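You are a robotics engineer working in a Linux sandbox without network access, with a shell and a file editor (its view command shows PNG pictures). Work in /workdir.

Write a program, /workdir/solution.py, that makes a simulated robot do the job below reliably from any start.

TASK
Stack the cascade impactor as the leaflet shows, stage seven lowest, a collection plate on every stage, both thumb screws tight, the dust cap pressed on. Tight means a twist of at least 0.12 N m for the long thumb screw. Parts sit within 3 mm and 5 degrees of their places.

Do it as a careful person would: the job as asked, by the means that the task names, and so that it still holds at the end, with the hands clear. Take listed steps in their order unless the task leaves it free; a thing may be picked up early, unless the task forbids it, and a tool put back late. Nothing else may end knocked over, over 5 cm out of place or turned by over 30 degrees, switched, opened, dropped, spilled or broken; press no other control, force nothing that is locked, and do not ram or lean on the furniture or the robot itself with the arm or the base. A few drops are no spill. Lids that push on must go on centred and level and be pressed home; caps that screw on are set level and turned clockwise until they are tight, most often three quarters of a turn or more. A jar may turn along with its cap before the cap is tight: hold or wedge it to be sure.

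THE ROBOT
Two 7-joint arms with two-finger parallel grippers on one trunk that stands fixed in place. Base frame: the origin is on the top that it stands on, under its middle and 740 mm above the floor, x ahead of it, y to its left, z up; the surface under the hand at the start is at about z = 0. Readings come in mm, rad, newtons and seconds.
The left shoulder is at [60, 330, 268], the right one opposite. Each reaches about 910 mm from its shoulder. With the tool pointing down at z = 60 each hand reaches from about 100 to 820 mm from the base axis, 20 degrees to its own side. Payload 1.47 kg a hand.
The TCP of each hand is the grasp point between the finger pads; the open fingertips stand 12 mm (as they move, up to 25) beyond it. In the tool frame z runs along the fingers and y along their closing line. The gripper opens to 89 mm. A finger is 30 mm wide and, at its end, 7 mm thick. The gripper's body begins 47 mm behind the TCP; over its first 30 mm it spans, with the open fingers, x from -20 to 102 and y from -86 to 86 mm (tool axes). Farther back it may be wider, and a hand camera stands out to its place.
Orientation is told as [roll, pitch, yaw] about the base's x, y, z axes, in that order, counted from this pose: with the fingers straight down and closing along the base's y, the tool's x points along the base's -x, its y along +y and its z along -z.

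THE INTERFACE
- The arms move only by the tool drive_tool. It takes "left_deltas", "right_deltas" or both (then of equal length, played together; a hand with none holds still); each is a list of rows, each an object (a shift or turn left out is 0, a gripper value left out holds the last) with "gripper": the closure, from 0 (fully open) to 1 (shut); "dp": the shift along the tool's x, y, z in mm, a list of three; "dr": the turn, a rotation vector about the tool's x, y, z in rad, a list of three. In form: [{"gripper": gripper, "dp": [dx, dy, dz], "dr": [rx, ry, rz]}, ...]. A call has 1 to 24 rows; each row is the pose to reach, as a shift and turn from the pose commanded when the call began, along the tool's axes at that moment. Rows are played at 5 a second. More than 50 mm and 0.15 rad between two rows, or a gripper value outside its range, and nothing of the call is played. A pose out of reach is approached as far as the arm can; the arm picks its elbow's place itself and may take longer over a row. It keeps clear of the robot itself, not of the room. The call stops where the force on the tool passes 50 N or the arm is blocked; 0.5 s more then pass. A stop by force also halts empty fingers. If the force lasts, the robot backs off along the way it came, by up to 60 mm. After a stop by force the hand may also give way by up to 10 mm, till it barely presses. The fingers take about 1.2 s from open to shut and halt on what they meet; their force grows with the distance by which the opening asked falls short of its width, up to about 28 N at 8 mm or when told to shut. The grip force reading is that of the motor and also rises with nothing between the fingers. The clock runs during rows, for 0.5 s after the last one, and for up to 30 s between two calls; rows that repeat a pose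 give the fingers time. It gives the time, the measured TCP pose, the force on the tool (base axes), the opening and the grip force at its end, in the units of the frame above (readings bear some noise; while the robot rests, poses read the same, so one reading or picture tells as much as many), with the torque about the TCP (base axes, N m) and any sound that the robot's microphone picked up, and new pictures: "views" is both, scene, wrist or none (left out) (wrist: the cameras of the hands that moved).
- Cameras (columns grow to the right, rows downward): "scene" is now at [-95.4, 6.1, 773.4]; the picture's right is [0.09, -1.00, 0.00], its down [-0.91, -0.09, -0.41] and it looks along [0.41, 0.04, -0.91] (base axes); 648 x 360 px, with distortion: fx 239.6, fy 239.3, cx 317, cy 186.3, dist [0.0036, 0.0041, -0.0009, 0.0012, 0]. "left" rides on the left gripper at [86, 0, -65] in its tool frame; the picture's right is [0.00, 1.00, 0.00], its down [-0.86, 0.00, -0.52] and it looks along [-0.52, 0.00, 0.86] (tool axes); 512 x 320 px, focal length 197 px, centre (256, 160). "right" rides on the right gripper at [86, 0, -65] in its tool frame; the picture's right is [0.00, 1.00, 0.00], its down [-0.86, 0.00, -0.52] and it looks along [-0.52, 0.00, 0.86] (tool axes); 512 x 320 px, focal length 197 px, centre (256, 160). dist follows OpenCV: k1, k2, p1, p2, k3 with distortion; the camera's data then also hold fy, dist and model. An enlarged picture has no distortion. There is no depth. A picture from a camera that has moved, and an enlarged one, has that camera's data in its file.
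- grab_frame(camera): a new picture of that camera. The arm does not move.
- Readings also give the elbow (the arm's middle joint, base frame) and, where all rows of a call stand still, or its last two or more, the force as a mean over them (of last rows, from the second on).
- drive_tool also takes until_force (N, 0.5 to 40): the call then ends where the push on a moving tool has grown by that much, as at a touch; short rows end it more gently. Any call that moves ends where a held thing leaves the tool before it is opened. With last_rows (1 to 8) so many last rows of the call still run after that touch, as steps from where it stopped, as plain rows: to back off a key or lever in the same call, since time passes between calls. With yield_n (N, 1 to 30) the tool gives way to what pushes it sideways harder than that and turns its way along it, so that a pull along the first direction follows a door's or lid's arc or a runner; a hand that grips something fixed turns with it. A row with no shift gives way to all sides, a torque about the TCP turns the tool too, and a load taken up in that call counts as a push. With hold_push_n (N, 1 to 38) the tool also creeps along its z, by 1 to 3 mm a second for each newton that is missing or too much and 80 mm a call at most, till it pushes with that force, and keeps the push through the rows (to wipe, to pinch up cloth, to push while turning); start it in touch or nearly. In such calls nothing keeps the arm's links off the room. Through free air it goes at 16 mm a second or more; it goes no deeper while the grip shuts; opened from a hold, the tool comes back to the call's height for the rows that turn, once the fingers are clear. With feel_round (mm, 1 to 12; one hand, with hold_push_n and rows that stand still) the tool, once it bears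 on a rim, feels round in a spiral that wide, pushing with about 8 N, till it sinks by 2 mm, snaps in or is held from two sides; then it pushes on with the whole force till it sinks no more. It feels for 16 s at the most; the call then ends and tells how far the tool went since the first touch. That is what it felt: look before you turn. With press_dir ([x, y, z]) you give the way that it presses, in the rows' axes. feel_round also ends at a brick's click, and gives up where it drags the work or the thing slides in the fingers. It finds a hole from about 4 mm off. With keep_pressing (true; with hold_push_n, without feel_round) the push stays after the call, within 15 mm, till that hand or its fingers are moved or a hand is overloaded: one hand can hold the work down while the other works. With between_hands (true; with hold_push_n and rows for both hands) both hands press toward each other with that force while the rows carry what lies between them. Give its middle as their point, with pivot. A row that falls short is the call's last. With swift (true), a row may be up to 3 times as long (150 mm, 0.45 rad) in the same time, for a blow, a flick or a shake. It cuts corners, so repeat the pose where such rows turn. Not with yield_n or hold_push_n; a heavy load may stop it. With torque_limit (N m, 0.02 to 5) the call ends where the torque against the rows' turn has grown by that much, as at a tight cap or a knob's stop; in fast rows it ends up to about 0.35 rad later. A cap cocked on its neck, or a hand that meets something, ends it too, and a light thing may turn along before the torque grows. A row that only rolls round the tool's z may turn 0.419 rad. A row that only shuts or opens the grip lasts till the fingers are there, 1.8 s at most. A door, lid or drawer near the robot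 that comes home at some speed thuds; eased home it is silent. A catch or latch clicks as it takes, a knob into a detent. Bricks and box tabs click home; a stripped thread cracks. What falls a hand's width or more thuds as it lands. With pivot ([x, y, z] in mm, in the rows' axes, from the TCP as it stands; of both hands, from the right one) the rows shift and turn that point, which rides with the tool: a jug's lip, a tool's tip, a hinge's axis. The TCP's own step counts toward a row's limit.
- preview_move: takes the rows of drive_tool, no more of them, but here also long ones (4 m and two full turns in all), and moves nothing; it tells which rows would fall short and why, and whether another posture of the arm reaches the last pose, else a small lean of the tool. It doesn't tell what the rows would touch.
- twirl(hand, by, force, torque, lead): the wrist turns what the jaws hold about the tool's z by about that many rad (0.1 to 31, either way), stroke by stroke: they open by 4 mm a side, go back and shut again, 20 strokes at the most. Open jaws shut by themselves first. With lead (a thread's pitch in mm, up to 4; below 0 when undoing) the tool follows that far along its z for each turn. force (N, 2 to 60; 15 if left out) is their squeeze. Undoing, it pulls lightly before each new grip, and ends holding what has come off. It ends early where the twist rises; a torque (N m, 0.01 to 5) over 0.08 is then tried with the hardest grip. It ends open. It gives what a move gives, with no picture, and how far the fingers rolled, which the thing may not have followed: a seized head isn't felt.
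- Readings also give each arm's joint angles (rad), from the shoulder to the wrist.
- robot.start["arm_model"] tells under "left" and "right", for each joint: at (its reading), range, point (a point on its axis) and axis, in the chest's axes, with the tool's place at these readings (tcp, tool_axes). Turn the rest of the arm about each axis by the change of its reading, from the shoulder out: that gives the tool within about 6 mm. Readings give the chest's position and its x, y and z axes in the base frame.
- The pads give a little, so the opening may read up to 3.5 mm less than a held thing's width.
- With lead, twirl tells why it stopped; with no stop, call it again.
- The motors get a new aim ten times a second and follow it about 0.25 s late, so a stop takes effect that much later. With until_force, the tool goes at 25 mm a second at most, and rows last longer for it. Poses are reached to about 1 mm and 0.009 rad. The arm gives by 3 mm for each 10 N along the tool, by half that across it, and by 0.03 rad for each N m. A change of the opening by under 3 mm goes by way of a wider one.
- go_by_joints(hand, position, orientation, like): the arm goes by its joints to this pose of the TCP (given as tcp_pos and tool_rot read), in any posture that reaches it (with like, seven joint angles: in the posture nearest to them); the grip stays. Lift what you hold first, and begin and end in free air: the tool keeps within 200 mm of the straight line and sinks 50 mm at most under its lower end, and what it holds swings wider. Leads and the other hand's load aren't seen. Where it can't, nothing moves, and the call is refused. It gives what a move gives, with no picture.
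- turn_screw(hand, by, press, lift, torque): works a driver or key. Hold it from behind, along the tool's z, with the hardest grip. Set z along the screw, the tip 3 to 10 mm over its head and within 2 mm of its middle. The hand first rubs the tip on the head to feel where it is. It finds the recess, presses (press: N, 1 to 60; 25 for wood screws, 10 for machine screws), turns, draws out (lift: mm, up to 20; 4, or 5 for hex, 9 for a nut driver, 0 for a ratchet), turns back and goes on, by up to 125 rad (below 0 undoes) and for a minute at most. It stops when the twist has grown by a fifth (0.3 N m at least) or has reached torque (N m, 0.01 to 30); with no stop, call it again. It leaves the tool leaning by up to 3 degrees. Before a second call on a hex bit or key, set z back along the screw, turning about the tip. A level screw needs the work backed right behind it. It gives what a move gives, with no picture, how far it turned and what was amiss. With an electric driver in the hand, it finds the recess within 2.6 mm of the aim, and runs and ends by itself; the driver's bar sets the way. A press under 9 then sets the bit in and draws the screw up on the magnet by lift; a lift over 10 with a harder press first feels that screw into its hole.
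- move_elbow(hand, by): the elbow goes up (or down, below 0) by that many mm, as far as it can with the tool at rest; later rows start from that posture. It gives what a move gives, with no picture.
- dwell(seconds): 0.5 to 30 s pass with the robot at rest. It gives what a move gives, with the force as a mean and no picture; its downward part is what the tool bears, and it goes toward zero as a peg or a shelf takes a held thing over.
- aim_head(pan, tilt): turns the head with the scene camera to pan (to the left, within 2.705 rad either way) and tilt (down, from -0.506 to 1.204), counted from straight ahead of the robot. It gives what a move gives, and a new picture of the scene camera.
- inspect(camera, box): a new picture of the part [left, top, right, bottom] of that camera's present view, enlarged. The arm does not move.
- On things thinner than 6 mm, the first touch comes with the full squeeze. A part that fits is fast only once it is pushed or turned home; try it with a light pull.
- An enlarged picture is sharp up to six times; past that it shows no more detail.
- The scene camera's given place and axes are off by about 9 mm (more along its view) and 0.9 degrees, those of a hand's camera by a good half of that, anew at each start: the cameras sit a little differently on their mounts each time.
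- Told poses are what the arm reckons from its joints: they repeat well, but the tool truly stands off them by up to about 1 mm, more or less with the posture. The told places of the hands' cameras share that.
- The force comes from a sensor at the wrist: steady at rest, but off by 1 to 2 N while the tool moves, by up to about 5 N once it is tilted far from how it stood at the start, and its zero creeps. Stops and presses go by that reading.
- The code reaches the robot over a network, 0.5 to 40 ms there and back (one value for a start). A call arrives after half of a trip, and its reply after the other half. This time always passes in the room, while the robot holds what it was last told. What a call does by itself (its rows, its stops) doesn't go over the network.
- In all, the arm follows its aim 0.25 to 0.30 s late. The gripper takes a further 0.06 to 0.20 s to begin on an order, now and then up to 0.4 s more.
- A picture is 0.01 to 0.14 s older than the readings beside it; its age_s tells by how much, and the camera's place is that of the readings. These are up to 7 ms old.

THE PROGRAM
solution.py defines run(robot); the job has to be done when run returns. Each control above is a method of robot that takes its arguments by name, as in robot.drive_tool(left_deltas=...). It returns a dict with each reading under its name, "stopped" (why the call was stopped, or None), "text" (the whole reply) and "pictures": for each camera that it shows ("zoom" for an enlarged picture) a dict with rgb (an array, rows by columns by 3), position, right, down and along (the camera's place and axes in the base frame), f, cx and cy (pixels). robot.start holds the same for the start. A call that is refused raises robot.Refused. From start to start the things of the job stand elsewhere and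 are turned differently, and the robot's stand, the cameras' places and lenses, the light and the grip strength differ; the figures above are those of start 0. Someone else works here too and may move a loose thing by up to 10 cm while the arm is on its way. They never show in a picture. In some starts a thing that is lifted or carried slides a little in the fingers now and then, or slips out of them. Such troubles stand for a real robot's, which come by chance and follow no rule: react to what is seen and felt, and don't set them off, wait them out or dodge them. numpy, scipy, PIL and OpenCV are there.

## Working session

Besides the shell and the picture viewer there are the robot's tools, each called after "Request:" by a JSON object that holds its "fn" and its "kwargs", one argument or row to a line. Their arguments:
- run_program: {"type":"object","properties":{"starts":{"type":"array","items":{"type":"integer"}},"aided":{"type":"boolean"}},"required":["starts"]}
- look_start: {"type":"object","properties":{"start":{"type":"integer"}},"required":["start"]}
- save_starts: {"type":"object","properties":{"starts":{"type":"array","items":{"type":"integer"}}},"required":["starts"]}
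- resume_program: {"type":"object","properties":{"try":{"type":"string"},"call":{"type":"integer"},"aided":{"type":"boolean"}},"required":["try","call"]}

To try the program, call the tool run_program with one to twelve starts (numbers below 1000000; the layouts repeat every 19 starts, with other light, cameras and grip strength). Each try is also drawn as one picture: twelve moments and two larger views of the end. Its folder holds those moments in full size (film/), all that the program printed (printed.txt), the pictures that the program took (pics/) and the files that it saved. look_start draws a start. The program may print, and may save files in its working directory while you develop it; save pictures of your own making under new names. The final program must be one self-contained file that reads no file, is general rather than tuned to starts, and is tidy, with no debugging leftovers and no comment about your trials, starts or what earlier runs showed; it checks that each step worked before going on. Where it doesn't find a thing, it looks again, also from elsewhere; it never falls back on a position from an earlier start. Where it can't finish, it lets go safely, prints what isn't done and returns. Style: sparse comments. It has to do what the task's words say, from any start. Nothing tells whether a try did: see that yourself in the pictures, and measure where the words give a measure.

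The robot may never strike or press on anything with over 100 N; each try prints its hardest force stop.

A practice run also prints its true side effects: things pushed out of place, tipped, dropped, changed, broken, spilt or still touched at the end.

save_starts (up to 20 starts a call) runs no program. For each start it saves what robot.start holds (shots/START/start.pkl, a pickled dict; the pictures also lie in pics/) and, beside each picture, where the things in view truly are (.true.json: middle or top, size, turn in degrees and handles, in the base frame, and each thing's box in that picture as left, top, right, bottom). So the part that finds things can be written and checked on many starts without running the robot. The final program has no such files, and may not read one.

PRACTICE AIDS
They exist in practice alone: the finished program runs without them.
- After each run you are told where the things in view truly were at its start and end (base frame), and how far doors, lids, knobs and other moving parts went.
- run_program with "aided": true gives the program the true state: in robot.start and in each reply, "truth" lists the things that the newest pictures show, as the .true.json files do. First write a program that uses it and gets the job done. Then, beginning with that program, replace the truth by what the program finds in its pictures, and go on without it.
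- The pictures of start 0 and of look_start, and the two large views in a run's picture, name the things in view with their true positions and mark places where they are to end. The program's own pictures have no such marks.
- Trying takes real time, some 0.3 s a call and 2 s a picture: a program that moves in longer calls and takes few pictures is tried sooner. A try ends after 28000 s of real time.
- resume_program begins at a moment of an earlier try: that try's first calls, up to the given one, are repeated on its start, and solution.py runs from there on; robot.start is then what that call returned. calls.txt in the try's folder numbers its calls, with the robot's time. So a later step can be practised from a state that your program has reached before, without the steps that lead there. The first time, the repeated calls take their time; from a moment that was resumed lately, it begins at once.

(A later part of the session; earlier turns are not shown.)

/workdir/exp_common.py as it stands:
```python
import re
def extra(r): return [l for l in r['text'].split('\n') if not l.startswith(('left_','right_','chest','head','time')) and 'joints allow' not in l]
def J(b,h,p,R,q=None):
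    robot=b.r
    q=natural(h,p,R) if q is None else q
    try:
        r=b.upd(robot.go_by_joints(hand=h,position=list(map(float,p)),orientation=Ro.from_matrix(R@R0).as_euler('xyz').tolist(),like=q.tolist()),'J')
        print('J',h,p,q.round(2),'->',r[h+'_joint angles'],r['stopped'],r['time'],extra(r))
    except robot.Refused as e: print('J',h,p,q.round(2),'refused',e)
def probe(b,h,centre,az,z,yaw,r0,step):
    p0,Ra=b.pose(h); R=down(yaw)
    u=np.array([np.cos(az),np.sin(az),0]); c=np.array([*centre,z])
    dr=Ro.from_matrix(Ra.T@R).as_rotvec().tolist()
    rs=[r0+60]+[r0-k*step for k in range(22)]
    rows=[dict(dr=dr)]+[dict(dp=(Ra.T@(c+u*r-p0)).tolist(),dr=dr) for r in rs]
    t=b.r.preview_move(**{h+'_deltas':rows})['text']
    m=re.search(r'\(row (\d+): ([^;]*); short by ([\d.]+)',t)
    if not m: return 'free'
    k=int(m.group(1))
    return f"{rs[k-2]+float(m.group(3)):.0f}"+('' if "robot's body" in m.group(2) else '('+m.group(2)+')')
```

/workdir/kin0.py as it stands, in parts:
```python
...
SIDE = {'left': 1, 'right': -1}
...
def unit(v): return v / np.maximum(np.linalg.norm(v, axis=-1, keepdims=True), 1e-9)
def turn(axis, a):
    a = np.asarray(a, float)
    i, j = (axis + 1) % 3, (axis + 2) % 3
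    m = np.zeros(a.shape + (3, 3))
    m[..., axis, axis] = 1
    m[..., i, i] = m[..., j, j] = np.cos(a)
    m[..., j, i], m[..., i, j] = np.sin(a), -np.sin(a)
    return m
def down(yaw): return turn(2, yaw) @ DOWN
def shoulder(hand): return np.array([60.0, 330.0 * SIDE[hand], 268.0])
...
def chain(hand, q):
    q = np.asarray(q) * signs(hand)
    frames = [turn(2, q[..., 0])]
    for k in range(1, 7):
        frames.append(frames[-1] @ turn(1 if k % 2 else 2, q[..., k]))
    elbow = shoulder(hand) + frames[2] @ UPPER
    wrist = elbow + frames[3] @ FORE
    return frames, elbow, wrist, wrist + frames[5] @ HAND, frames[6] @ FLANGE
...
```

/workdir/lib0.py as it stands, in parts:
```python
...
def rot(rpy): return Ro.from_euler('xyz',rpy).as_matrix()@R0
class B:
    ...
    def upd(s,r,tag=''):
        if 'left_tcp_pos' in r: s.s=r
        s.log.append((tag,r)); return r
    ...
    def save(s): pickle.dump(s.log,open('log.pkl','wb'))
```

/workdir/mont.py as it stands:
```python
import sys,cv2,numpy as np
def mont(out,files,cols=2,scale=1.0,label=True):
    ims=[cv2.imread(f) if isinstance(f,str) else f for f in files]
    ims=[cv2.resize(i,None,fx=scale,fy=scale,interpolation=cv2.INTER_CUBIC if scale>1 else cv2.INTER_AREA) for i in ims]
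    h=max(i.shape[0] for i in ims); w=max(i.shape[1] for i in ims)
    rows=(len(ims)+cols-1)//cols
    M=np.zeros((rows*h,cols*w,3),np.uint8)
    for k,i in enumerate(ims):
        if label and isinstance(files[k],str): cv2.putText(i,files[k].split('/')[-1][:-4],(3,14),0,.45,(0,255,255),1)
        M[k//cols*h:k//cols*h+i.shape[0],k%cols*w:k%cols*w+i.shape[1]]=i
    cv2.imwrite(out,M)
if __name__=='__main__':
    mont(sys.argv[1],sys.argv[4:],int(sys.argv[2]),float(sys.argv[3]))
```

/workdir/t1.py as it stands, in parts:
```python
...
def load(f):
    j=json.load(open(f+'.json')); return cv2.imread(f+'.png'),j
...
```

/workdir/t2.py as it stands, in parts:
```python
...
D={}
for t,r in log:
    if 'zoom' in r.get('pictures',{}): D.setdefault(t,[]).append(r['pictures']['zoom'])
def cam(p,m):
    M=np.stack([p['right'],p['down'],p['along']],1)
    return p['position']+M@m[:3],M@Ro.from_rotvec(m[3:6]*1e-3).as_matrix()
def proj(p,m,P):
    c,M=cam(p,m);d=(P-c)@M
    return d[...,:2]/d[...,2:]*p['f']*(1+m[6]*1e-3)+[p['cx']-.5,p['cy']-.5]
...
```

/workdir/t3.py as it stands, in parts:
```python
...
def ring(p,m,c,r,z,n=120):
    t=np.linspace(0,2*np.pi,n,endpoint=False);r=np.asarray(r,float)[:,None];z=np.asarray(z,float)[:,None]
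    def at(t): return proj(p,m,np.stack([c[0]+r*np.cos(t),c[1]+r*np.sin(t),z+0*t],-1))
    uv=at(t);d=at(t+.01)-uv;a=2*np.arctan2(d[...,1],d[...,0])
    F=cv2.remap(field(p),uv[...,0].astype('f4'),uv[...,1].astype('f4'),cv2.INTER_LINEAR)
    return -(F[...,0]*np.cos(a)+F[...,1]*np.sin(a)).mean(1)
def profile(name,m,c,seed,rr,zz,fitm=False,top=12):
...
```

```bash
cd /workdir; cat > t4.py <<'EOF'
from t3 import *
c=profile('seat',m,[208.4,53.6],[28,33],(15,30),(8,46))
c=profile('seat',m,[208.4,53.6],[28,31],(15,30),(8,46))
def rect(p,m,c,z,half,s):
    a=np.arange(-half,half,s);X,Y=np.meshgrid(a,-a)
    uv=proj(p,m,np.stack([X+c[0],Y+c[1],X*0+z],-1)).astype('f4')
    o=cv2.remap(p['rgb'],uv[...,0],uv[...,1],cv2.INTER_LINEAR)[...,::-1].copy()
    k=int(round(10/s));o[::k,::k]=(0,255,255);o[::k*5,::3]=(0,255,255);o[::3,::k*5]=(0,255,255)
    return o
cv2.imwrite('tmp/a.png',np.hstack([rect(p,m,c,8.7,100,.5) for p in D['base']]))
# right camera: per-view fit of the top circle, then mount from all
def one(p,c,r,z):
    def f(x): return -ring(p,np.zeros(7),x[:2],r,np.array(z)+x[2]).sum()
    rs=np.random.RandomState(0)
    X=np.r_[c,0]+rs.uniform(-1,1,(12000,3))*[7,7,8];X=X[np.argsort([f(x) for x in X])[:10]]
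    x=min((minimize(f,x,method='Nelder-Mead',options=dict(initial_simplex=x+np.r_[np.zeros((1,3)),np.eye(3)*.4])) for x in X),key=lambda s:s.fun)
    print(x.x,x.fun);return x.x
for name,c,r,z,rr,zz in(('plate',[314,-59],[19.5,17],[10,10],(12,22),(-2,12)),('cap',[324,-257],[11.5,10],[14.5,16],(7,14),(-2,18)),('knob',[266,-332],[11.7],[163],(9,14),(140,165))):
    for p in D[name][1:]:
        x=one(p,c,r,z)
        r_=np.arange(*rr,.1);z_=np.arange(*zz,.2)
        S=np.array([ring(p,np.zeros(7),x,r_,r_*0+k+x[2]) for k in z_])
        pk=np.argwhere((S==ni.maximum_filter(S,(9,7))));pk=pk[np.argsort(-S[tuple(pk.T)])][:6]
        print(name,[(round(r_[j].item(),1),round(z_[i].item(),1),round(S[i,j].item(),2)) for i,j in pk])
EOF
python3 t4.py
```

```text
seat [208.26  53.34  27.89  32.94] 0.5422315485715424
   [(21.1, 37.0, 0.69), (23.0, 36.8, 0.62), (27.9, 33.0, 0.54), (24.0, 36.4, 0.51), (20.2, 36.4, 0.5), (24.0, 33.0, 0.46), (24.5, 34.6, 0.42), (23.2, 34.0, 0.41), (22.3, 35.4, 0.38), (19.8, 33.8, 0.37), (22.7, 32.8, 0.36), (21.7, 39.8, 0.36)]
seat [208.26  53.35  27.88  32.95] 0.5418500898999968
   [(21.1, 37.0, 0.7), (23.0, 36.8, 0.63), (27.9, 33.0, 0.54), (24.0, 36.4, 0.51), (20.2, 36.4, 0.51), (24.0, 33.0, 0.46), (24.5, 34.6, 0.42), (23.2, 34.0, 0.41), (22.3, 35.4, 0.39), (19.8, 33.8, 0.37), (22.7, 32.8, 0.36), (21.7, 39.8, 0.36)]
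[317.09 -60.31   3.59] -1.309209632903166
plate [(19.5, 10.0, 0.78), (17.0, 10.0, 0.53), (18.7, 8.2, 0.39), (15.1, 2.0, 0.34), (18.4, -1.4, 0.3), (16.0, 0.4, 0.3)]
[314.05 -55.41   3.89] -1.1519932395359431
plate [(19.5, 9.8, 0.65), (17.0, 10.2, 0.58), (19.3, 0.6, 0.34), (18.7, 8.2, 0.31), (18.0, 11.8, 0.3), (16.8, 3.6, 0.28)]
[ 332.21 -254.04    8.48] -1.2875549576454202
cap [(10.0, 16.0, 0.71), (11.4, 14.4, 0.56), (11.3, 1.8, 0.44), (11.4, 12.2, 0.3), (13.1, -1.6, 0.27), (13.7, -1.2, 0.26)]
[ 330.69 -251.05    8.11] -1.3119008327577053
cap [(10.0, 16.0, 0.72), (11.5, 14.6, 0.58), (11.4, 2.0, 0.42), (12.9, -1.8, 0.3), (11.5, 11.8, 0.29), (10.0, 0.6, 0.28)]
[ 260.86 -335.37   -3.62] -0.6020055471355615
knob [(11.7, 163.0, 0.6), (12.5, 162.0, 0.32), (12.0, 150.2, 0.3), (12.6, 151.6, 0.3), (10.7, 148.0, 0.21), (10.1, 146.0, 0.2)]
[ 270.92 -334.94   -3.52] -0.687521446308261
knob [(11.7, 163.0, 0.69), (12.5, 162.0, 0.4), (12.5, 151.2, 0.3), (11.4, 149.2, 0.25), (9.2, 145.4, 0.21), (9.8, 146.4, 0.18)]
```

View /workdir/tmp/a.png

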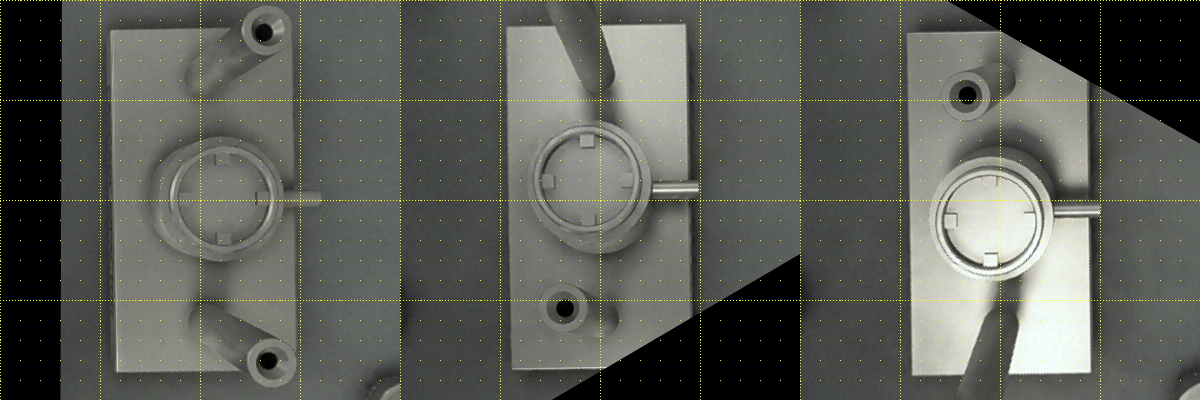

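```bash
cd /workdir; cat > t5.py <<'EOF'
import pickle,cv2,numpy as np
from kin0 import *
from mont import mont
# (frame, origin, from, to, radius)
L=[(0,0,(0,0,-258),(0,0,-110),48),(0,0,(0,15,-80),(0,45,0),48),(1,0,(0,-50,0),(0,-45,75),48),(1,0,(0,-15,130),(0,0,210),48),
(2,0,(20,-10,245),(52,-40,293),44),(3,1,(0,45,0),(-77,55,60),42),(3,1,(-77,30,110),(-77,0,170),40),(3,1,(-77,0,200),(-77,0,270),39),
(4,2,(0,25,-50),(0,45,0),38),(5,2,(0,0,0),(-40,0,0),36),(5,2,(-76,0,-5),(-76,0,170),39)]
def spheres(h,q):
    F,e,w,p,R=chain(h,np.array(q));O=[shoulder(h),e,w];out=[]
    for f,o,a,b,r in L:
        for t in np.linspace(0,1,int(np.linalg.norm(np.subtract(a,b))/35)+2): out.append((O[o]+F[f]@(np.array(a)*(1-t)+np.array(b)*t),r))
    return out
def draw(p,s,k=1.25):
    im=cv2.resize(p['rgb'][...,::-1],None,fx=k,fy=k);M=np.stack([p['right'],p['down'],p['along']],1)
    v,u=np.mgrid[:im.shape[0],:im.shape[1]]/k;d=unit(np.dstack([(u-p['cx'])/p['f'],(v-p['cy'])/p['f'],u*0+1])@M.T)
    for h in SIDE:
        m=np.zeros(im.shape[:2],bool)
        for c,r in spheres(h,s[h+'_joint angles']):
            c=c-p['position'];t=d@c;m|=(t>0)&(c@c-t*t<r*r)
        cv2.drawContours(im,cv2.findContours(m.astype('u1'),cv2.RETR_LIST,1)[0],-1,(0,0,255) if h=='left' else (255,0,0))
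    return im
ims=[]
for t,r in pickle.load(open('runs/005_start15/log.pkl','rb')):
    if 'left_tcp_pos' in r:s=r
    for c,p in r.get('pictures',{}).items():
        if len(ims)<6: ims.append(draw(p,s,1 if c=='scene' else 1.2))
ims=[ims[i] for i in (0,2,3,5)]
for i in (5,14):
    s=pickle.load(open(f'shots/{i}/start.pkl','rb'));ims.append(draw(s['pictures']['scene'],s,1))
mont('tmp/a.png',ims,3)
EOF
python3 t5.py
```

```text
(no output)
```

View /workdir/tmp/a.png

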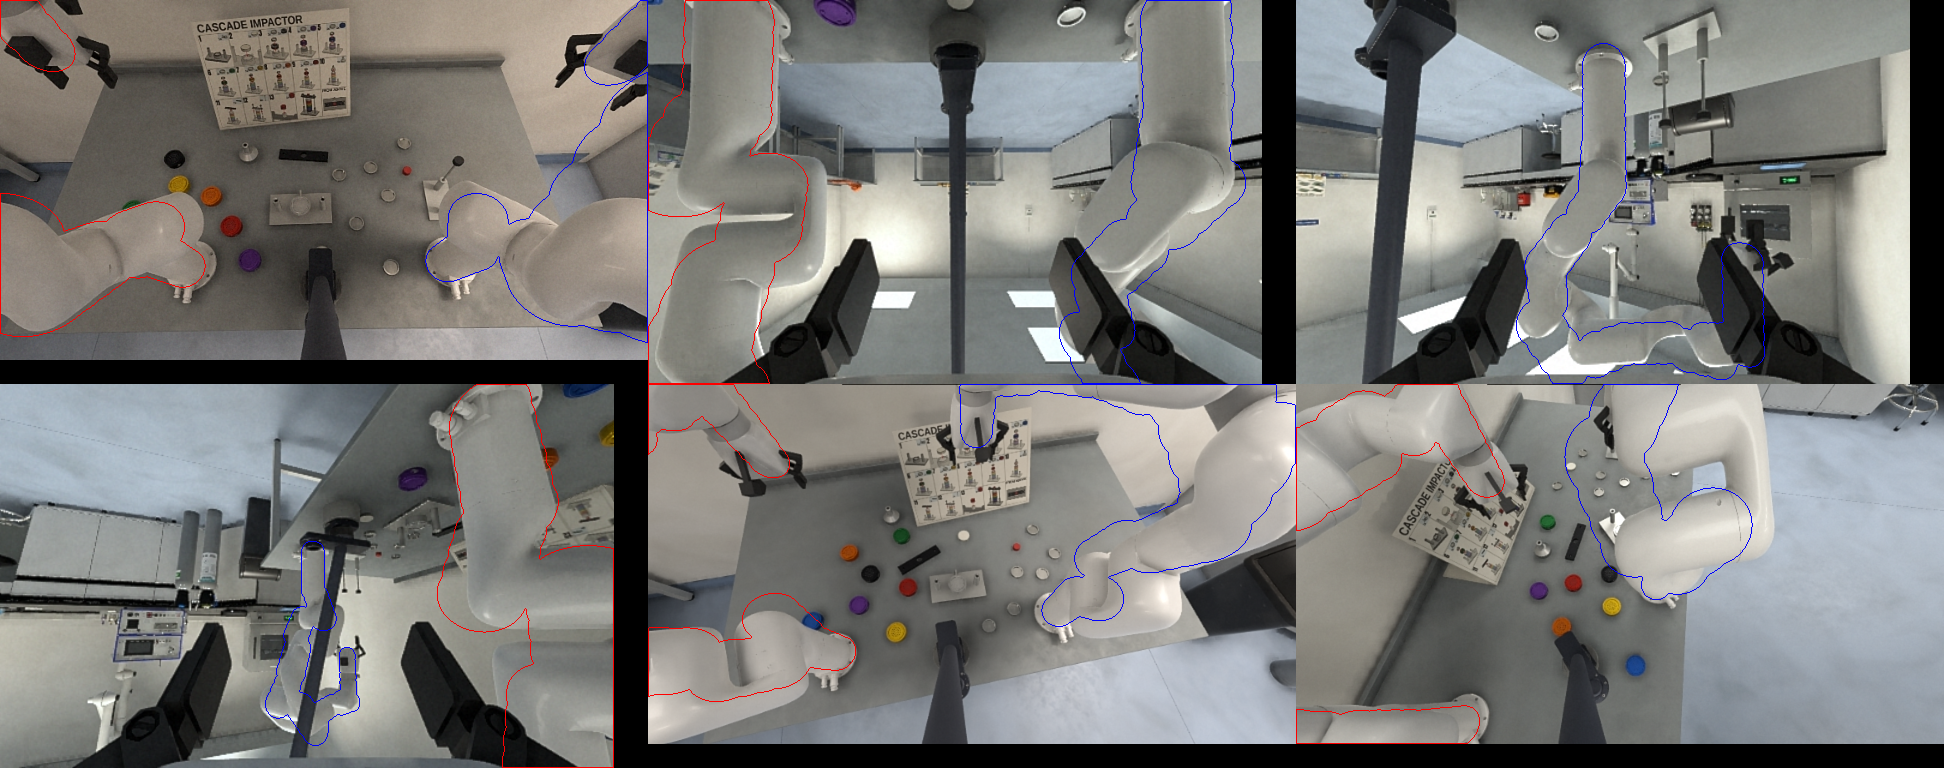

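```bash
cd /workdir; cat lib0.py kin0.py exp_common.py > solution.py; cat >> solution.py <<'EOF'
def run(robot):
    b=B(robot); pi=np.pi
    def Q(h,q):
        q=np.array(q,float);p,R=chain(h,q)[3:];J(b,h,p.round(1),R,q)
    J(b,'right',[300,-400,350],down(2.5))
    J(b,'left',[350,300,300],down(3.14))
    J(b,'left',[200,20,480],down(-pi/2)@turn(1,-1.03))
    for q in ([0,-.3,0,1.6,0,1.3,0],[0,-.1,0,1.,0,1.2,0],[0,-.1,0,.6,0,1.07,0]):Q('right',q)
    r=robot.grab_frame(camera='left');r['state']=b.s;b.upd(r,'v')
    Q('right',[-.8,-.1,0,.6,0,1.07,0]);Q('right',[-1.3,-.1,0,.6,0,1.07,0])
    r=robot.grab_frame(camera='left');r['state']=b.s;b.upd(r,'v')
    Q('right',[-.5,-.1,0,.6,0,1.07,0]);Q('right',[-.3,-.1,0,.6,0,1.07,1.57])
    r=robot.grab_frame(camera='left');r['state']=b.s;b.upd(r,'v')
    Q('right',[-.3,-.3,0,2.4,0,1.04,0])
    r=robot.grab_frame(camera='left');r['state']=b.s;b.upd(r,'v')
    r=b.upd(robot.aim_head(pan=-1.1,tilt=.7),'v');r['state']=dict(r)
    Q('right',[.4,-.3,0,2.4,0,1.04,0])
    r=robot.grab_frame(camera='scene');r['state']=b.s;b.upd(r,'v')
    b.save()
EOF
```

```text
(no output)
```

Request:
{"fn": "run_program", "kwargs": {
  "starts": [15]
}}

```text
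start 15: the program ran to its end; ended at 28 s after 18 calls; force stops 0; side effects: none; picture: runs/008_start15/film.png
truly, at the start (base frame, mm): impactor base middle [211.0, 52.0, 38.0], turned -89.0 degrees; black jet stage middle [376.0, 434.0, 11.0], turned -5.0 degrees; collection plate middle [165.0, -99.0, 5.0], turned -53.0 degrees; purple jet stage middle [70.0, 180.0, 11.0], turned -98.0 degrees; collection plate middle [337.0, -152.0, 5.0], turned 65.0 degrees; collection plate middle [48.0, -178.0, 5.0], turned -78.0 degrees; yellow jet stage middle [287.0, 402.0, 11.0], turned 158.0 degrees; collection plate middle [246.0, -193.0, 5.0], turned 131.0 degrees; orange jet stage middle [251.0, 304.0, 11.0], turned 150.0 degrees; collection plate middle [419.0, -262.0, 5.0], turned -140.0 degrees; red jet stage middle [161.0, 237.0, 11.0], turned 162.0 degrees; collection plate middle [314.0, -59.0, 5.0], turned -1.0 degrees; inlet cone middle [387.0, 210.0, 31.0], turned -70.0 degrees; clamp yoke middle [383.0, 45.0, 6.0], turned -95.0 degrees; long thumb screw middle [197.0, -332.0, 86.0], turned -90.0 degrees; long thumb screw middle [266.0, -332.0, 86.0], turned -90.0 degrees
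truly, at the end (base frame, mm): impactor base middle [211.0, 52.0, 38.0], turned -89.0 degrees; backup filter middle [84.0, -4.0, 5.0], turned 115.0 degrees; purple jet stage middle [70.0, 180.0, 11.0], turned -98.0 degrees; collection plate middle [139.0, -461.0, 5.0], turned 54.0 degrees; collection plate middle [337.0, -152.0, 5.0], turned 65.0 degrees; collection plate middle [48.0, -178.0, 5.0], turned -78.0 degrees; collection plate middle [246.0, -193.0, 5.0], turned 131.0 degrees; collection plate middle [419.0, -262.0, 5.0], turned -140.0 degrees; collection plate middle [314.0, -59.0, 5.0], turned -1.0 degrees; clamp yoke middle [383.0, 45.0, 6.0], turned -95.0 degrees; long thumb screw middle [197.0, -332.0, 86.0], turned -90.0 degrees; long thumb screw middle [266.0, -332.0, 86.0], turned -90.0 degrees; dust cap middle [324.0, -257.0, 8.0], turned -95.0 degrees; screw stand middle [231.0, -332.0, 30.0], turned 0.0 degrees; leaflet middle [605.0, 115.0, 133.0], turned -84.0 degrees
J right [300, -400, 350] [-0.28 -0.77 -0.    2.33 -0.    1.59  0.36] -> [-0.281, -0.773, -0.002, 2.33, -0.003, 1.585, 0.363] None 3.9 []
J left [350, 300, 300] [ 0.14 -0.65 -0.03  2.4  -0.02  1.39  0.12] -> [0.131, -0.654, -0.021, 2.407, -0.012, 1.384, 0.115] None 7.5 []
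J left [200, 20, 480] [ 1.45 -1.14 -0.33  2.57  0.1   0.72  2.68] -> [1.031, -1.052, -0.108, 2.536, 0.606, 0.848, 2.293] None 10.7 []
J right [ 525.2 -330.   557.4] [ 0.  -0.3  0.   1.6  0.   1.3  0. ] -> [-0.01, -0.297, 0.01, 1.595, 0.0, 1.302, -0.003] None 12.2 []
J right [ 554.5 -330.   779.4] [ 0.  -0.1  0.   1.   0.   1.2  0. ] -> [-0.01, -0.098, 0.007, 0.998, 0.005, 1.203, -0.003] None 13.7 []
J right [ 425.9 -330.   978.7] [ 0.   -0.1   0.    0.6   0.    1.07  0.  ] -> [-0.01, -0.099, 0.003, 0.597, 0.01, 1.073, -0.007] None 14.9 []
J right [ 314.9 -592.5  978.7] [-0.8  -0.1   0.    0.6   0.    1.07  0.  ] -> [-0.766, -0.096, -0.031, 0.592, 0.0, 1.075, -0.005] None 16.5 []
J right [ 157.9 -682.6  978.7] [-1.3  -0.1   0.    0.6   0.    1.07  0.  ] -> [-1.246, -0.103, -0.037, 0.604, -0.019, 1.068, 0.005] None 18.0 []
J right [ 381.1 -505.4  978.7] [-0.5  -0.1   0.    0.6   0.    1.07  0.  ] -> [-0.559, -0.094, 0.042, 0.59, 0.016, 1.077, -0.007] None 19.8 []
J right [ 409.6 -438.1  978.7] [-0.3  -0.1   0.    0.6   0.    1.07  1.57] -> [-0.56, -0.098, 0.183, 0.59, 0.087, 1.077, 1.548] None 22.3 []
J right [ 418.  -440.7  210.7] [-0.3  -0.3   0.    2.4   0.    1.04  0.  ] -> [-0.293, -0.302, -0.009, 2.403, 0.0, 1.035, 0.002] None 25.1 []
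J right [ 405.2 -184.1  210.7] [ 0.4  -0.3   0.    2.4   0.    1.04  0.  ] -> [0.384, -0.3, 0.019, 2.402, 0.002, 1.038, 0.002] None 28.4 []
```

```bash
cd /workdir; cat > t5.py <<'EOF'
import pickle,cv2,numpy as np
from kin0 import *
from mont import mont
L=[(0,0,(0,0,-258),(0,0,0),48),(1,0,(0,0,0),(0,75,0),48),(1,0,(0,80,0),(0,80,125),45),(1,0,(0,70,125),(0,0,135),46),(1,0,(0,0,135),(0,0,210),46),
(2,0,(0,0,210),(52,0,293),44),(3,1,(0,0,0),(0,-70,0),42),(3,1,(0,-70,0),(-77,-60,120),38),(3,1,(-77,-60,120),(-77,0,130),40),(3,1,(-77,0,130),(-77,0,230),39),
(4,2,(0,10,-110),(0,55,-60),34),(4,2,(0,55,-60),(0,55,0),34),(5,2,(0,0,0),(-40,0,0),38),(5,2,(-76,0,-5),(-76,0,170),39)]
def spheres(h,q):
    F,e,w,p,R=chain(h,np.array(q));O=[shoulder(h),e,w];out=[]
    for f,o,a,b,r in L:
        for t in np.linspace(0,1,int(np.linalg.norm(np.subtract(a,b))/35)+2): out.append((O[o]+F[f]@((np.array(a)*(1-t)+np.array(b)*t)*[1,-SIDE[h],1]),r))
    return out
def draw(p,s,k=1.25):
    im=cv2.resize(p['rgb'][...,::-1],None,fx=k,fy=k);M=np.stack([p['right'],p['down'],p['along']],1)
    v,u=np.mgrid[:im.shape[0],:im.shape[1]]/k;d=unit(np.dstack([(u-p['cx'])/p['f'],(v-p['cy'])/p['f'],u*0+1])@M.T)
    for h in ['right']:
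        m=np.zeros(im.shape[:2],bool)
        for c,r in spheres(h,s[h+'_joint angles']):
            c=c-p['position'];t=d@c;m|=(t>0)&(c@c-t*t<r*r)
        cv2.drawContours(im,cv2.findContours(m.astype('u1'),cv2.RETR_LIST,1)[0],-1,(0,0,255))
    x=np.nonzero(m.any(0))[0]
    return im[:,max(0,x[0]-30):x[-1]+30]
ims=[]
import glob
for t,r in pickle.load(open(sorted(glob.glob('runs/*'))[-1]+'/log.pkl','rb')):
    for c,p in r.get('pictures',{}).items():
        if t=='v': ims.append(draw(p,r['state'],560/len(p['rgb'])))
cv2.imwrite('tmp/a.png',np.hstack([ims[i] for i in (0,1,3,5)]))
EOF
python3 t5.py
```

```text
(no output)
```

View /workdir/tmp/a.png

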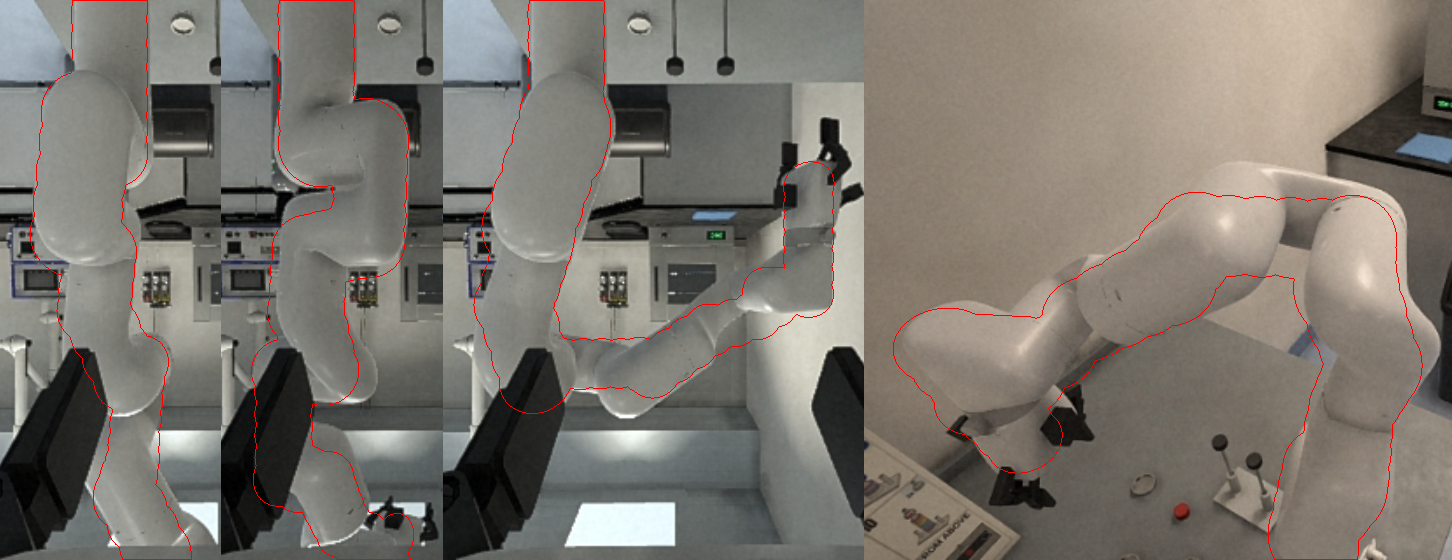

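```bash
cd /workdir; mkdir -p src; cat > src/a_geometry.py <<'EOF'
"""Assembles the cascade impactor of the leaflet. Lengths are in mm, angles in rad."""
import cv2
import numpy as np
from scipy.optimize import least_squares, minimize
from scipy.sparse.csgraph import dijkstra
from scipy.spatial.transform import Rotation


class Trouble(Exception):
    """A step did not work."""


# ---------------------------------------------------------------- geometry

UP = np.array([0.0, 0.0, 1.0])
DOWN = np.diag([-1.0, 1.0, -1.0])


def wrap(angle, period=2 * np.pi):
    return (angle + period / 2) % period - period / 2


def norm(v):
    return np.linalg.norm(v, axis=-1)


def unit(v):
    return v / np.maximum(norm(v), 1e-9)[..., None]


def apart(a, b):
    return norm(np.subtract(a, b)[..., :2])


def bearing(v):
    return np.arctan2(v[1], v[0])


def heading(angle):
    return np.stack([np.cos(angle), np.sin(angle), np.zeros_like(angle)], -1)


def turn(axis, angle):
    angle = np.asarray(angle, float)
    i, j = (axis + 1) % 3, (axis + 2) % 3
    m = np.zeros(angle.shape + (3, 3))
    m[..., axis, axis] = 1
    m[..., i, i] = m[..., j, j] = np.cos(angle)
    m[..., j, i], m[..., i, j] = np.sin(angle), -np.sin(angle)
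    return m


def spin(rotvec):
    return Rotation.from_rotvec(rotvec).as_matrix()


def rotvec(matrix):
    return Rotation.from_matrix(matrix).as_rotvec()


def down(yaw, lean=0.0):
    return turn(2, yaw) @ DOWN @ turn(1, lean)


def grid(*axes):
    return np.stack(np.meshgrid(*axes, indexing='ij'), -1).reshape(-1, len(axes))


def beads(a, b, radius, pitch=None):
    """Spheres (x, y, z, r) strung from a to b."""
    count = int(np.ceil(norm(np.subtract(b, a)) / (pitch or radius))) + 1
    return np.c_[np.linspace(a, b, count), np.full(count, radius)]


# ---------------------------------------------------------------- the arms' shape

SIDE = {'left': 1, 'right': -1}
UPPER_ARM = np.array([52.5, 0.0, 293.0])
FOREARM = np.array([-77.5, 0.0, 342.5])
WRIST_TO_TCP = np.array([-76.0, 0.0, 246.8])
FLANGE = np.diag([-1.0, -1.0, 1.0])
JOINT_LOW = np.array([-3.054, -2.024, -3.054, -0.052, -3.054, -1.658, -3.054])
JOINT_HIGH = np.array([3.054, 2.059, 3.054, 3.159, 3.054, 3.106, 3.054])
FULL_OPENING = 89.0
CAMERA_PLACE = np.array([86.2, 0.0, -65.3])
CAMERA_TILT = 0.5436
CAMERA_AXES = turn(1, -CAMERA_TILT) @ turn(2, np.pi / 2)

# (joint frame, origin: shoulder, elbow or wrist, spheres) of the right arm; the left is its mirror image
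LINKS = [
    (0, 0, beads((0, 0, -250), (0, 0, 0), 48, 32)),
    (1, 0, beads((0, 80, 0), (0, 80, 135), 49)),
    (1, 0, beads((0, 15, 120), (0, 0, 210), 50)),
    (2, 0, beads((25, 5, 255), (52, 15, 293), 48)),
    (3, 1, beads((0, -75, 0), (-77, -70, 125), 44)),
    (3, 1, beads((-77, -10, 120), (-77, 0, 235), 42)),
    (4, 2, beads((0, -45, -65), (0, -55, 0), 34)),
    (5, 2, beads((0, 0, 0), (-38, 0, 0), 39)),
    (5, 2, beads((-76, 0, 0), (-76, 0, 150), 39)),
]
COLUMN = len(LINKS[0][2])
INNER_LINKS = sum(len(link[2]) for link in LINKS[:4])
OUTER_LINKS = sum(len(link[2]) for link in LINKS[:6])
ALL_LINKS = sum(len(link[2]) for link in LINKS)


def shoulder(hand):
    return np.array([60.0, 330.0 * SIDE[hand], 268.0])


def joint_signs(hand):
    return np.where(np.arange(7) % 2, 1, -SIDE[hand])


def fingertip(opening):
    """How far the fingertips stand beyond the TCP."""
    return np.sqrt(55.0 ** 2 - (opening / 2 - 9) ** 2) - 30


def hand_spheres(opening, shut=None):
    """The gripper in the tool frame, while its fingers move between two openings."""
    half = opening / 2
    tip = fingertip(opening if shut is None else shut)
    spheres = [(84, 0, -72, 23), (50, 0, -82, 22), (0, 0, -72, 26)]
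    for s in (1, -1):
        spheres += [(x, s * (half + 4), tip - 4, 4.5) for x in (-11, 0, 11)]
        spheres += [(x, s * (half + 7), tip - z, 7.5) for x in (-8, 8) for z in (18, 34)]
        spheres += [(0, s * (half + 15), tip - 54, 16), (0, s * (half + 22), -62, 20), (0, s * 42, -98, 28)]
    return np.array(spheres, float)


def chain(hand, q):
    """Joint frames, the (shoulder, elbow, wrist) points, the TCP and the tool axes."""
    q = np.asarray(q) * joint_signs(hand)
    frames = [turn(2, q[..., 0])]
    for k in range(1, 7):
        frames.append(frames[-1] @ turn(1 if k % 2 else 2, q[..., k]))
    elbow = shoulder(hand) + frames[2] @ UPPER_ARM
    wrist = elbow + frames[3] @ FOREARM
    points = (np.broadcast_to(shoulder(hand), elbow.shape), elbow, wrist)
    return frames, points, wrist + frames[5] @ WRIST_TO_TCP, frames[6] @ FLANGE


def tool_pose(hand, q):
    return chain(hand, q)[2:]


def arm_spheres(hand, q, tool):
    frames, points, tcp, axes = chain(hand, np.atleast_2d(q))
    mirror = [1, -SIDE[hand], 1]
    placed = [(frames[f], points[o], s[:, :3] * mirror) for f, o, s in LINKS] + [(axes, tcp, tool[:, :3])]
    centres = np.concatenate([p[:, None] + s @ m.transpose(0, 2, 1) for m, p, s in placed], 1)
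    return centres, np.concatenate([link[2][:, 3] for link in LINKS] + [tool[:, 3]])


def joint_room(q):
    return np.minimum(q - JOINT_LOW, JOINT_HIGH - q).min(-1)


def postures(hand, tcp, axes):
    """Joint angles that put the tool at a pose, sampled along the last joint."""
    q7 = np.arange(-3, 3.001, 0.05)
    r6 = axes @ FLANGE @ turn(2, -q7)
    reach = tcp - r6 @ WRIST_TO_TCP - shoulder(hand)
    a, b = norm(UPPER_ARM), norm(FOREARM)
    bend = (norm(reach) ** 2 - a * a - b * b) / (2 * a * b)
    q4 = np.arcsin(UPPER_ARM[0] / a) - np.arcsin(FOREARM[0] / b) + np.arccos(np.clip(bend, -1, 1))
    folded = UPPER_ARM + turn(1, q4) @ FOREARM
    slant = np.arctan2(folded[:, 0], folded[:, 2])
    reach = unit(reach)
    along = (reach * r6[:, :, 1]).sum(1)
    across = r6[:, :, 1] - along[:, None] * reach
    share = -along / np.tan(q4 - slant) / np.maximum(norm(across), 1e-9)
    ok = (np.abs(bend) < 0.985) & (np.abs(share) < 1)
    q7, r6, reach, q4, slant, across, share = (v[ok] for v in (q7, r6, reach, q4, slant, unit(across), share))
    found = []
    for way in (1, -1):
        out = share[:, None] * across + way * np.sqrt(1 - share ** 2)[:, None] * np.cross(reach, across)
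        r3 = np.stack([out, np.cross(reach, out), reach], 2) @ turn(1, -slant)
        wrist = (r3 @ turn(1, q4)).transpose(0, 2, 1) @ r6
        q1, q3 = np.arctan2(r3[:, 1, 2], r3[:, 0, 2]), np.arctan2(r3[:, 2, 1], -r3[:, 2, 0])
        q2 = np.arccos(np.clip(r3[:, 2, 2], -1, 1))
        rest = [q4, np.arctan2(-wrist[:, 0, 1], wrist[:, 1, 1]), np.arctan2(-wrist[:, 2, 0], wrist[:, 2, 2]), q7]
        found += [np.stack([q1, q2, q3] + rest, 1), np.stack([wrap(q1 + np.pi), -q2, wrap(q3 + np.pi)] + rest, 1)]
    q = np.vstack(found) * joint_signs(hand)
    return q[joint_room(q) > 0.04]


def follow(hand, q, tcp, axes):
    """Where postures end up when the tool goes straight to a pose, and whether they get there."""
    for _ in range(12):
        frames, points, at, now = chain(hand, q)
        error = np.c_[(tcp - at) / 300, rotvec(axes @ now.transpose(0, 2, 1))]
        size = norm(error)
        if size.max() < 2e-3:
            break
        pivots = np.stack([points[o] for o in (0, 0, 0, 1, 2, 2)] + [at], 1)
        about = np.stack([m[:, :, 1 if k % 2 else 2] for k, m in enumerate(frames)], 1) * joint_signs(hand)[:, None]
        rates = np.concatenate([np.cross(about, at[:, None] - pivots) / 300, about], 2)
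        step = error * np.minimum(1, 0.12 / np.maximum(size, 1e-9))[:, None]
        q = q + (rates @ np.linalg.solve(rates.transpose(0, 2, 1) @ rates + 1e-3 * np.eye(6), step[..., None]))[..., 0]
    return q, (size < 5e-3) & (joint_room(q) > 0.03) & (q[:, 3] > 0.6)


def awkwardness(q):
    twist = q[:, 2] * np.maximum(np.abs(np.sin(q[:, 1])), 0.4)
    stretched = np.maximum(1.2 - q[:, 3], 0)
    cramped = np.maximum(0.2 - joint_room(q), 0)
    return twist ** 2 + 0.5 * q[:, 4] ** 2 + 0.06 * q[:, 6] ** 2 + 6 * stretched ** 2 + 8 * cramped


# ---------------------------------------------------------------- keeping clear

def block(at, top, radius=0.0, half=(0.0, 0.0), yaw=0.0, foot=-50.0):
    """An upright obstacle: a rectangle grown by a radius."""
    return [at[0], at[1], np.cos(yaw), np.sin(yaw), half[0], half[1], radius, foot, top]


def block_distance(points, blocks):
    x, y, c, s, a, b, radius, foot, top = np.array(blocks, np.float32).T
    points = np.asarray(points, np.float32)
    dx, dy, z = points[..., :1] - x, points[..., 1:2] - y, points[..., 2:]
    u, v = np.abs(c * dx + s * dy) - a, np.abs(c * dy - s * dx) - b
    beside = np.sqrt(np.maximum(u, 0) ** 2 + np.maximum(v, 0) ** 2) + np.minimum(np.maximum(u, v), 0) - radius
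    over = np.maximum(z - top, foot - z)
    inside = np.minimum(np.maximum(beside, over), 0)
    return (np.sqrt(np.maximum(beside, 0) ** 2 + np.maximum(over, 0) ** 2) + inside).min(-1)


def sphere_gap(a, a_radii, b, b_radii):
    squares = (a * a).sum(-1)[..., None] + (b * b).sum(-1)[..., None, :] - 2 * a @ b.swapaxes(-1, -2)
    return (np.sqrt(np.maximum(squares, 0)) - a_radii[:, None] - b_radii).min((-1, -2))


def mast_spheres(pan):
    back = -heading(pan)
    return np.vstack([beads(110 * UP, 165 * back + 850 * UP, 20, 25), np.r_[125 * back + 810 * UP, 100]])


def stand_blocks(pan=None):
    """The foot of the camera mast, its bracket (which pans with the head) and the arms' feet."""
    blocks = [block((0, 0), 58, 50), block((0, 0), 112, 42)]
    if pan is not None:
        blocks.append(block(-15 * heading(pan), 130, 25, (65, 0), pan, 85))
    for hand in SIDE:
        blocks += [block(shoulder(hand), 14, 64), block(shoulder(hand) - [60, 0, 0], 50, 10, (30, 18))]
    return blocks


class Space:
    """What one arm, with the spheres of its hand and load, has to keep clear of."""

    def __init__(self, hand, tool, blocks, spheres):
        self.hand, self.tool, self.blocks, self.spheres = hand, tool, blocks, spheres

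    def clearance(self, q):
        centres, radii = arm_spheres(self.hand, q, self.tool)
        moving, moving_radii = centres[:, COLUMN:], radii[COLUMN:]
        gaps = [
            (block_distance(moving, self.blocks) - moving_radii).min(1),
            (centres[:, COLUMN:ALL_LINKS + 2, 2] - radii[COLUMN:ALL_LINKS + 2]).min(1) - 8,
            sphere_gap(moving, moving_radii, self.spheres[:, :3], self.spheres[:, 3]) - 6,
            sphere_gap(centres[:, OUTER_LINKS:], radii[OUTER_LINKS:], centres[:, :INNER_LINKS], radii[:INNER_LINKS]) - 8,
        ]
        return np.min(gaps, 0)

    def between(self, a, b):
        return np.linspace(a, b, int(np.abs(b - a) @ [6, 6, 4, 5, 2, 3, 1] / 0.25) + 3)

    def route(self, start, goal):
        """Postures that lead from start to goal by straight, clear joint moves."""
        ends = np.array([start, goal])
        margins = np.minimum(self.clearance(ends) - 2, 20)
        tcp, axes = tool_pose(self.hand, ends)
        floor = tcp[:, 2].min() - 25

        def passable(a, b):
            q = self.between(a, b)
            at = tool_pose(self.hand, q)[0]
            wanted = np.minimum((margins + np.maximum(norm(q[:, None] - ends) - 0.3, 0) * 20).min(1), 18)
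            return at[:, 2].min() > floor and all(
                np.all(self.clearance(q[k::3]) > wanted[k::3]) for k in range(3))

        if passable(start, goal):
            return [goal]
        nodes = [ends, ends * [1, 0, 0, 0, 0, 0, 1] + [0, -0.6, 0, 1.9, 0, 1.85, 0]]
        for rise in (70, 160, 280):
            raised, reached = follow(self.hand, ends, tcp + rise * UP, axes)
            nodes.append(raised[reached])
        nodes = np.vstack(nodes)
        chance = np.random.default_rng(0)
        mixed = nodes[chance.integers(len(nodes), size=(2, 90))].mean(0) + chance.normal(0, 0.3, (90, 7))
        extra = np.vstack([nodes[2:], mixed])
        useful = (joint_room(extra) > 0.05) & (self.clearance(extra) > margins.min()) & (extra[:, 3] > 0.7)
        nodes = np.vstack([ends, extra[useful]])
        costs = norm((nodes[:, None] - nodes) * [1, 1, 1, 1, 0.6, 0.6, 0.2]) + 0.25
        checked = set()
        for _ in range(400):
            previous = dijkstra(costs, indices=1, return_predecessors=True)[1]
            if previous[0] < 0:
                break
            path = [0]
            while path[-1] != 1:
                path.append(previous[path[-1]])
            for a, b in zip(path, path[1:]):
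                if (a, b) not in checked and not passable(nodes[a], nodes[b]):
                    costs[a, b] = costs[b, a] = 0
                    break
                checked.add((a, b))
            else:
                return list(nodes[path[1:]])
        raise Trouble(f'no clear way for the {self.hand} arm')
EOF
cat > t1.py <<'EOF'
import pickle,numpy as np,time
exec(open('src/a_geometry.py').read())
from lib0 import rot
np.set_printoptions(precision=2,suppress=True,linewidth=150)
log=pickle.load(open('runs/007_start15/log.pkl','rb'))
E={'left':[],'right':[]}
for t,r in log:
    if 'state' in r:
        p=r['pictures']['zoom'];s=r['state'];h='right' if t in('cap','plate','knob') else 'left'
        R=np.stack([p['right'],p['down'],p['along']],1)@CAMERA_AXES.T
        E[h].append(np.r_[p['position']-R@CAMERA_PLACE-s[h+'_tcp_pos'],1e3*rotvec(R.T@rot(s[h+'_tool_rot']))])
for h in E: print(np.mean(E[h],0),np.std(E[h],0),np.ptp(E[h],0))
q=postures('left',np.array([260,330,600.]),down(np.pi));print(q[np.argmin(awkwardness(q))])
sp=Space('left',hand_spheres(89),stand_blocks(0)*5,mast_spheres(0))
t=time.time();c=sp.clearance(q);print(len(q),time.time()-t,c.max())
t=time.time();print(follow('left',q,np.array([260,330,500.]),down(np.pi))[1].mean(),time.time()-t)
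EOF
python3 t1.py
```

```text
[-0.27  1.48 -0.51 -0.03  0.18  0.27] [0.18 0.18 0.14 0.56 0.46 0.63] [0.84 0.69 0.65 3.11 2.01 2.25]
[-0.04 -0.01  0.42  0.01 -0.03  0.39] [0.18 0.08 0.21 0.83 0.56 0.54] [0.57 0.25 0.65 2.63 1.54 1.87]
[ 0.   -0.43 -0.    1.25 -0.    2.32  0.  ]
151 0.016961336135864258 185.83392333984375
1.0 0.0025320053100585938
```

```bash
cd /workdir; cat > src/d_arm.py <<'EOF'


# ---------------------------------------------------------------- driving an arm

class Arm:
    def __init__(self, robot, hand, readings):
        self.robot, self.hand, self.readings = robot, hand, readings
        self.aim = self.pose
        self.opening = FULL_OPENING
        self.mount = np.zeros(6)
        self.calibrated = False
        self.camera_offsets = []
        self.load = None

    @property
    def pose(self):
        axes = Rotation.from_euler('xyz', self.read('tool_rot')).as_matrix() @ DOWN
        return self.read('tcp_pos'), axes

    @property
    def joints(self):
        return self.read('joint angles')

    def read(self, name):
        return np.array(self.readings[f'{self.hand}_{name}'], float)

    def call(self, control, **arguments):
        try:
            reply = getattr(self.robot, control)(**arguments)
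        except self.robot.Refused as refusal:
            raise Trouble(f'{control} refused: {refusal}')
        self.readings.update(reply)
        return reply

    def spheres(self):
        if self.load is None:
            return hand_spheres(self.opening)
        return np.vstack([hand_spheres(self.load.thing.kind.width), self.load.spheres()])

    def jump(self, q):
        """A straight joint move, cut into pieces over which the tool's way is nearly straight."""
        start = self.joints
        way = tool_pose(self.hand, np.linspace(start, q, 9))[0]
        if norm(way - np.linspace(way[0], way[-1], 9)).max() > 130 or abs(q[6] - start[6]) > 4.5:
            self.jump((start + q) / 2)
            return self.jump(q)
        tcp, axes = tool_pose(self.hand, q)
        reply = self.call('go_by_joints', hand=self.hand, position=tcp.tolist(), like=q.tolist(),
                          orientation=Rotation.from_matrix(axes @ DOWN).as_euler('xyz').tolist())
        self.aim = tcp, axes
        if reply['stopped'] or norm(self.pose[0] - tcp) > 8:
            self.aim = self.pose
            raise Trouble(f"the {self.hand} arm was stopped: {reply['stopped']}")

    def rows(self, tcp, axes, step):
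        origin, frame = self.aim
        shift, twist = (tcp - origin) @ frame, rotvec(frame.T @ axes)
        count = int(max(norm(shift) / step, norm(twist) / 0.14)) + 1
        return [{'dp': (shift * k / count).tolist(), 'dr': (twist * k / count).tolist()} for k in range(1, count + 1)]

    def reaches(self, tcp, axes):
        text = self.call('preview_move', **{f'{self.hand}_deltas': self.rows(tcp, axes, 40)[-24:]})['text']
        return 'fall short' not in text

    def drive(self, rows, **options):
        origin, frame = self.aim
        reply = self.call('drive_tool', **{f'{self.hand}_deltas': rows}, **options)
        shift, twist = frame @ rows[-1].get('dp', np.zeros(3)), np.array(rows[-1].get('dr', np.zeros(3)))
        self.aim = origin + shift, frame @ spin(twist)
        if {'hold_push_n', 'yield_n'} & set(options) or 'out of reach' in reply['text']:
            self.aim = self.pose
        elif reply['stopped']:
            share = (self.pose[0] - origin) @ shift / max(shift @ shift, 1e-6)
            self.aim = origin + shift * share, frame @ spin(twist * share)
        return reply

    def move(self, tcp, axes=None, step=30, **options):
        """A straight move of the tool; tells whether it got there."""
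        axes = self.aim[1] if axes is None else axes
        while True:
            rows = self.rows(tcp, axes, step)
            reply = self.drive(rows[:24], **options)
            if reply['stopped'] or 'out of reach' in reply['text']:
                return False
            if len(rows) <= 24:
                return True

    def shift(self, by, **options):
        return self.move(self.aim[0] + by, **options)

    def grip(self, opening):
        self.opening = opening
        self.drive([{'gripper': float(np.clip(1 - opening / FULL_OPENING, 0, 1))}])
        return float(self.read('grip_width'))
EOF
cat src/a_geometry.py src/d_arm.py > solution.py; cat >> solution.py <<'EOF'
import pickle
def run(robot):
    rd=dict(robot.start); log=[]
    def keep(tag,r): log.append((tag,r['pictures'],r.get('truth'),{k:v for k,v in rd.items() if k not in('pictures','truth')}))
    keep('start',robot.start)
    arms=[Arm(robot,h,rd) for h in SIDE]
    for a in arms:
        tcp,axes=a.pose; az=bearing(tcp-shoulder(a.hand))
        q=np.array([az,-.45,0,1.3,0,2.29,0])*joint_signs(a.hand)
        mid=np.array([az,-.6,0,1.9,0,1.84,0])*joint_signs(a.hand);mid[6]=a.joints[6]
        a.jump(mid);a.jump(q)
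    keep('scene',a.call('aim_head',pan=0,tilt=1.2))
    for i in range(3):
        for j in range(3):
            keep('tile',a.call('inspect',camera='scene',box=[46+i*170,20+j*100,46+i*170+216,20+j*100+120]))
    for h in SIDE: keep(h,a.call('grab_frame',camera=h))
    for p in (2.2,-2.2): keep('scene',a.call('aim_head',pan=p,tilt=1.2))
    pickle.dump(log,open('log.pkl','wb'))
EOF
df -h /workdir | tail -1
```

```text
/dev/vda        252G  1.5G   80G   2% /
```

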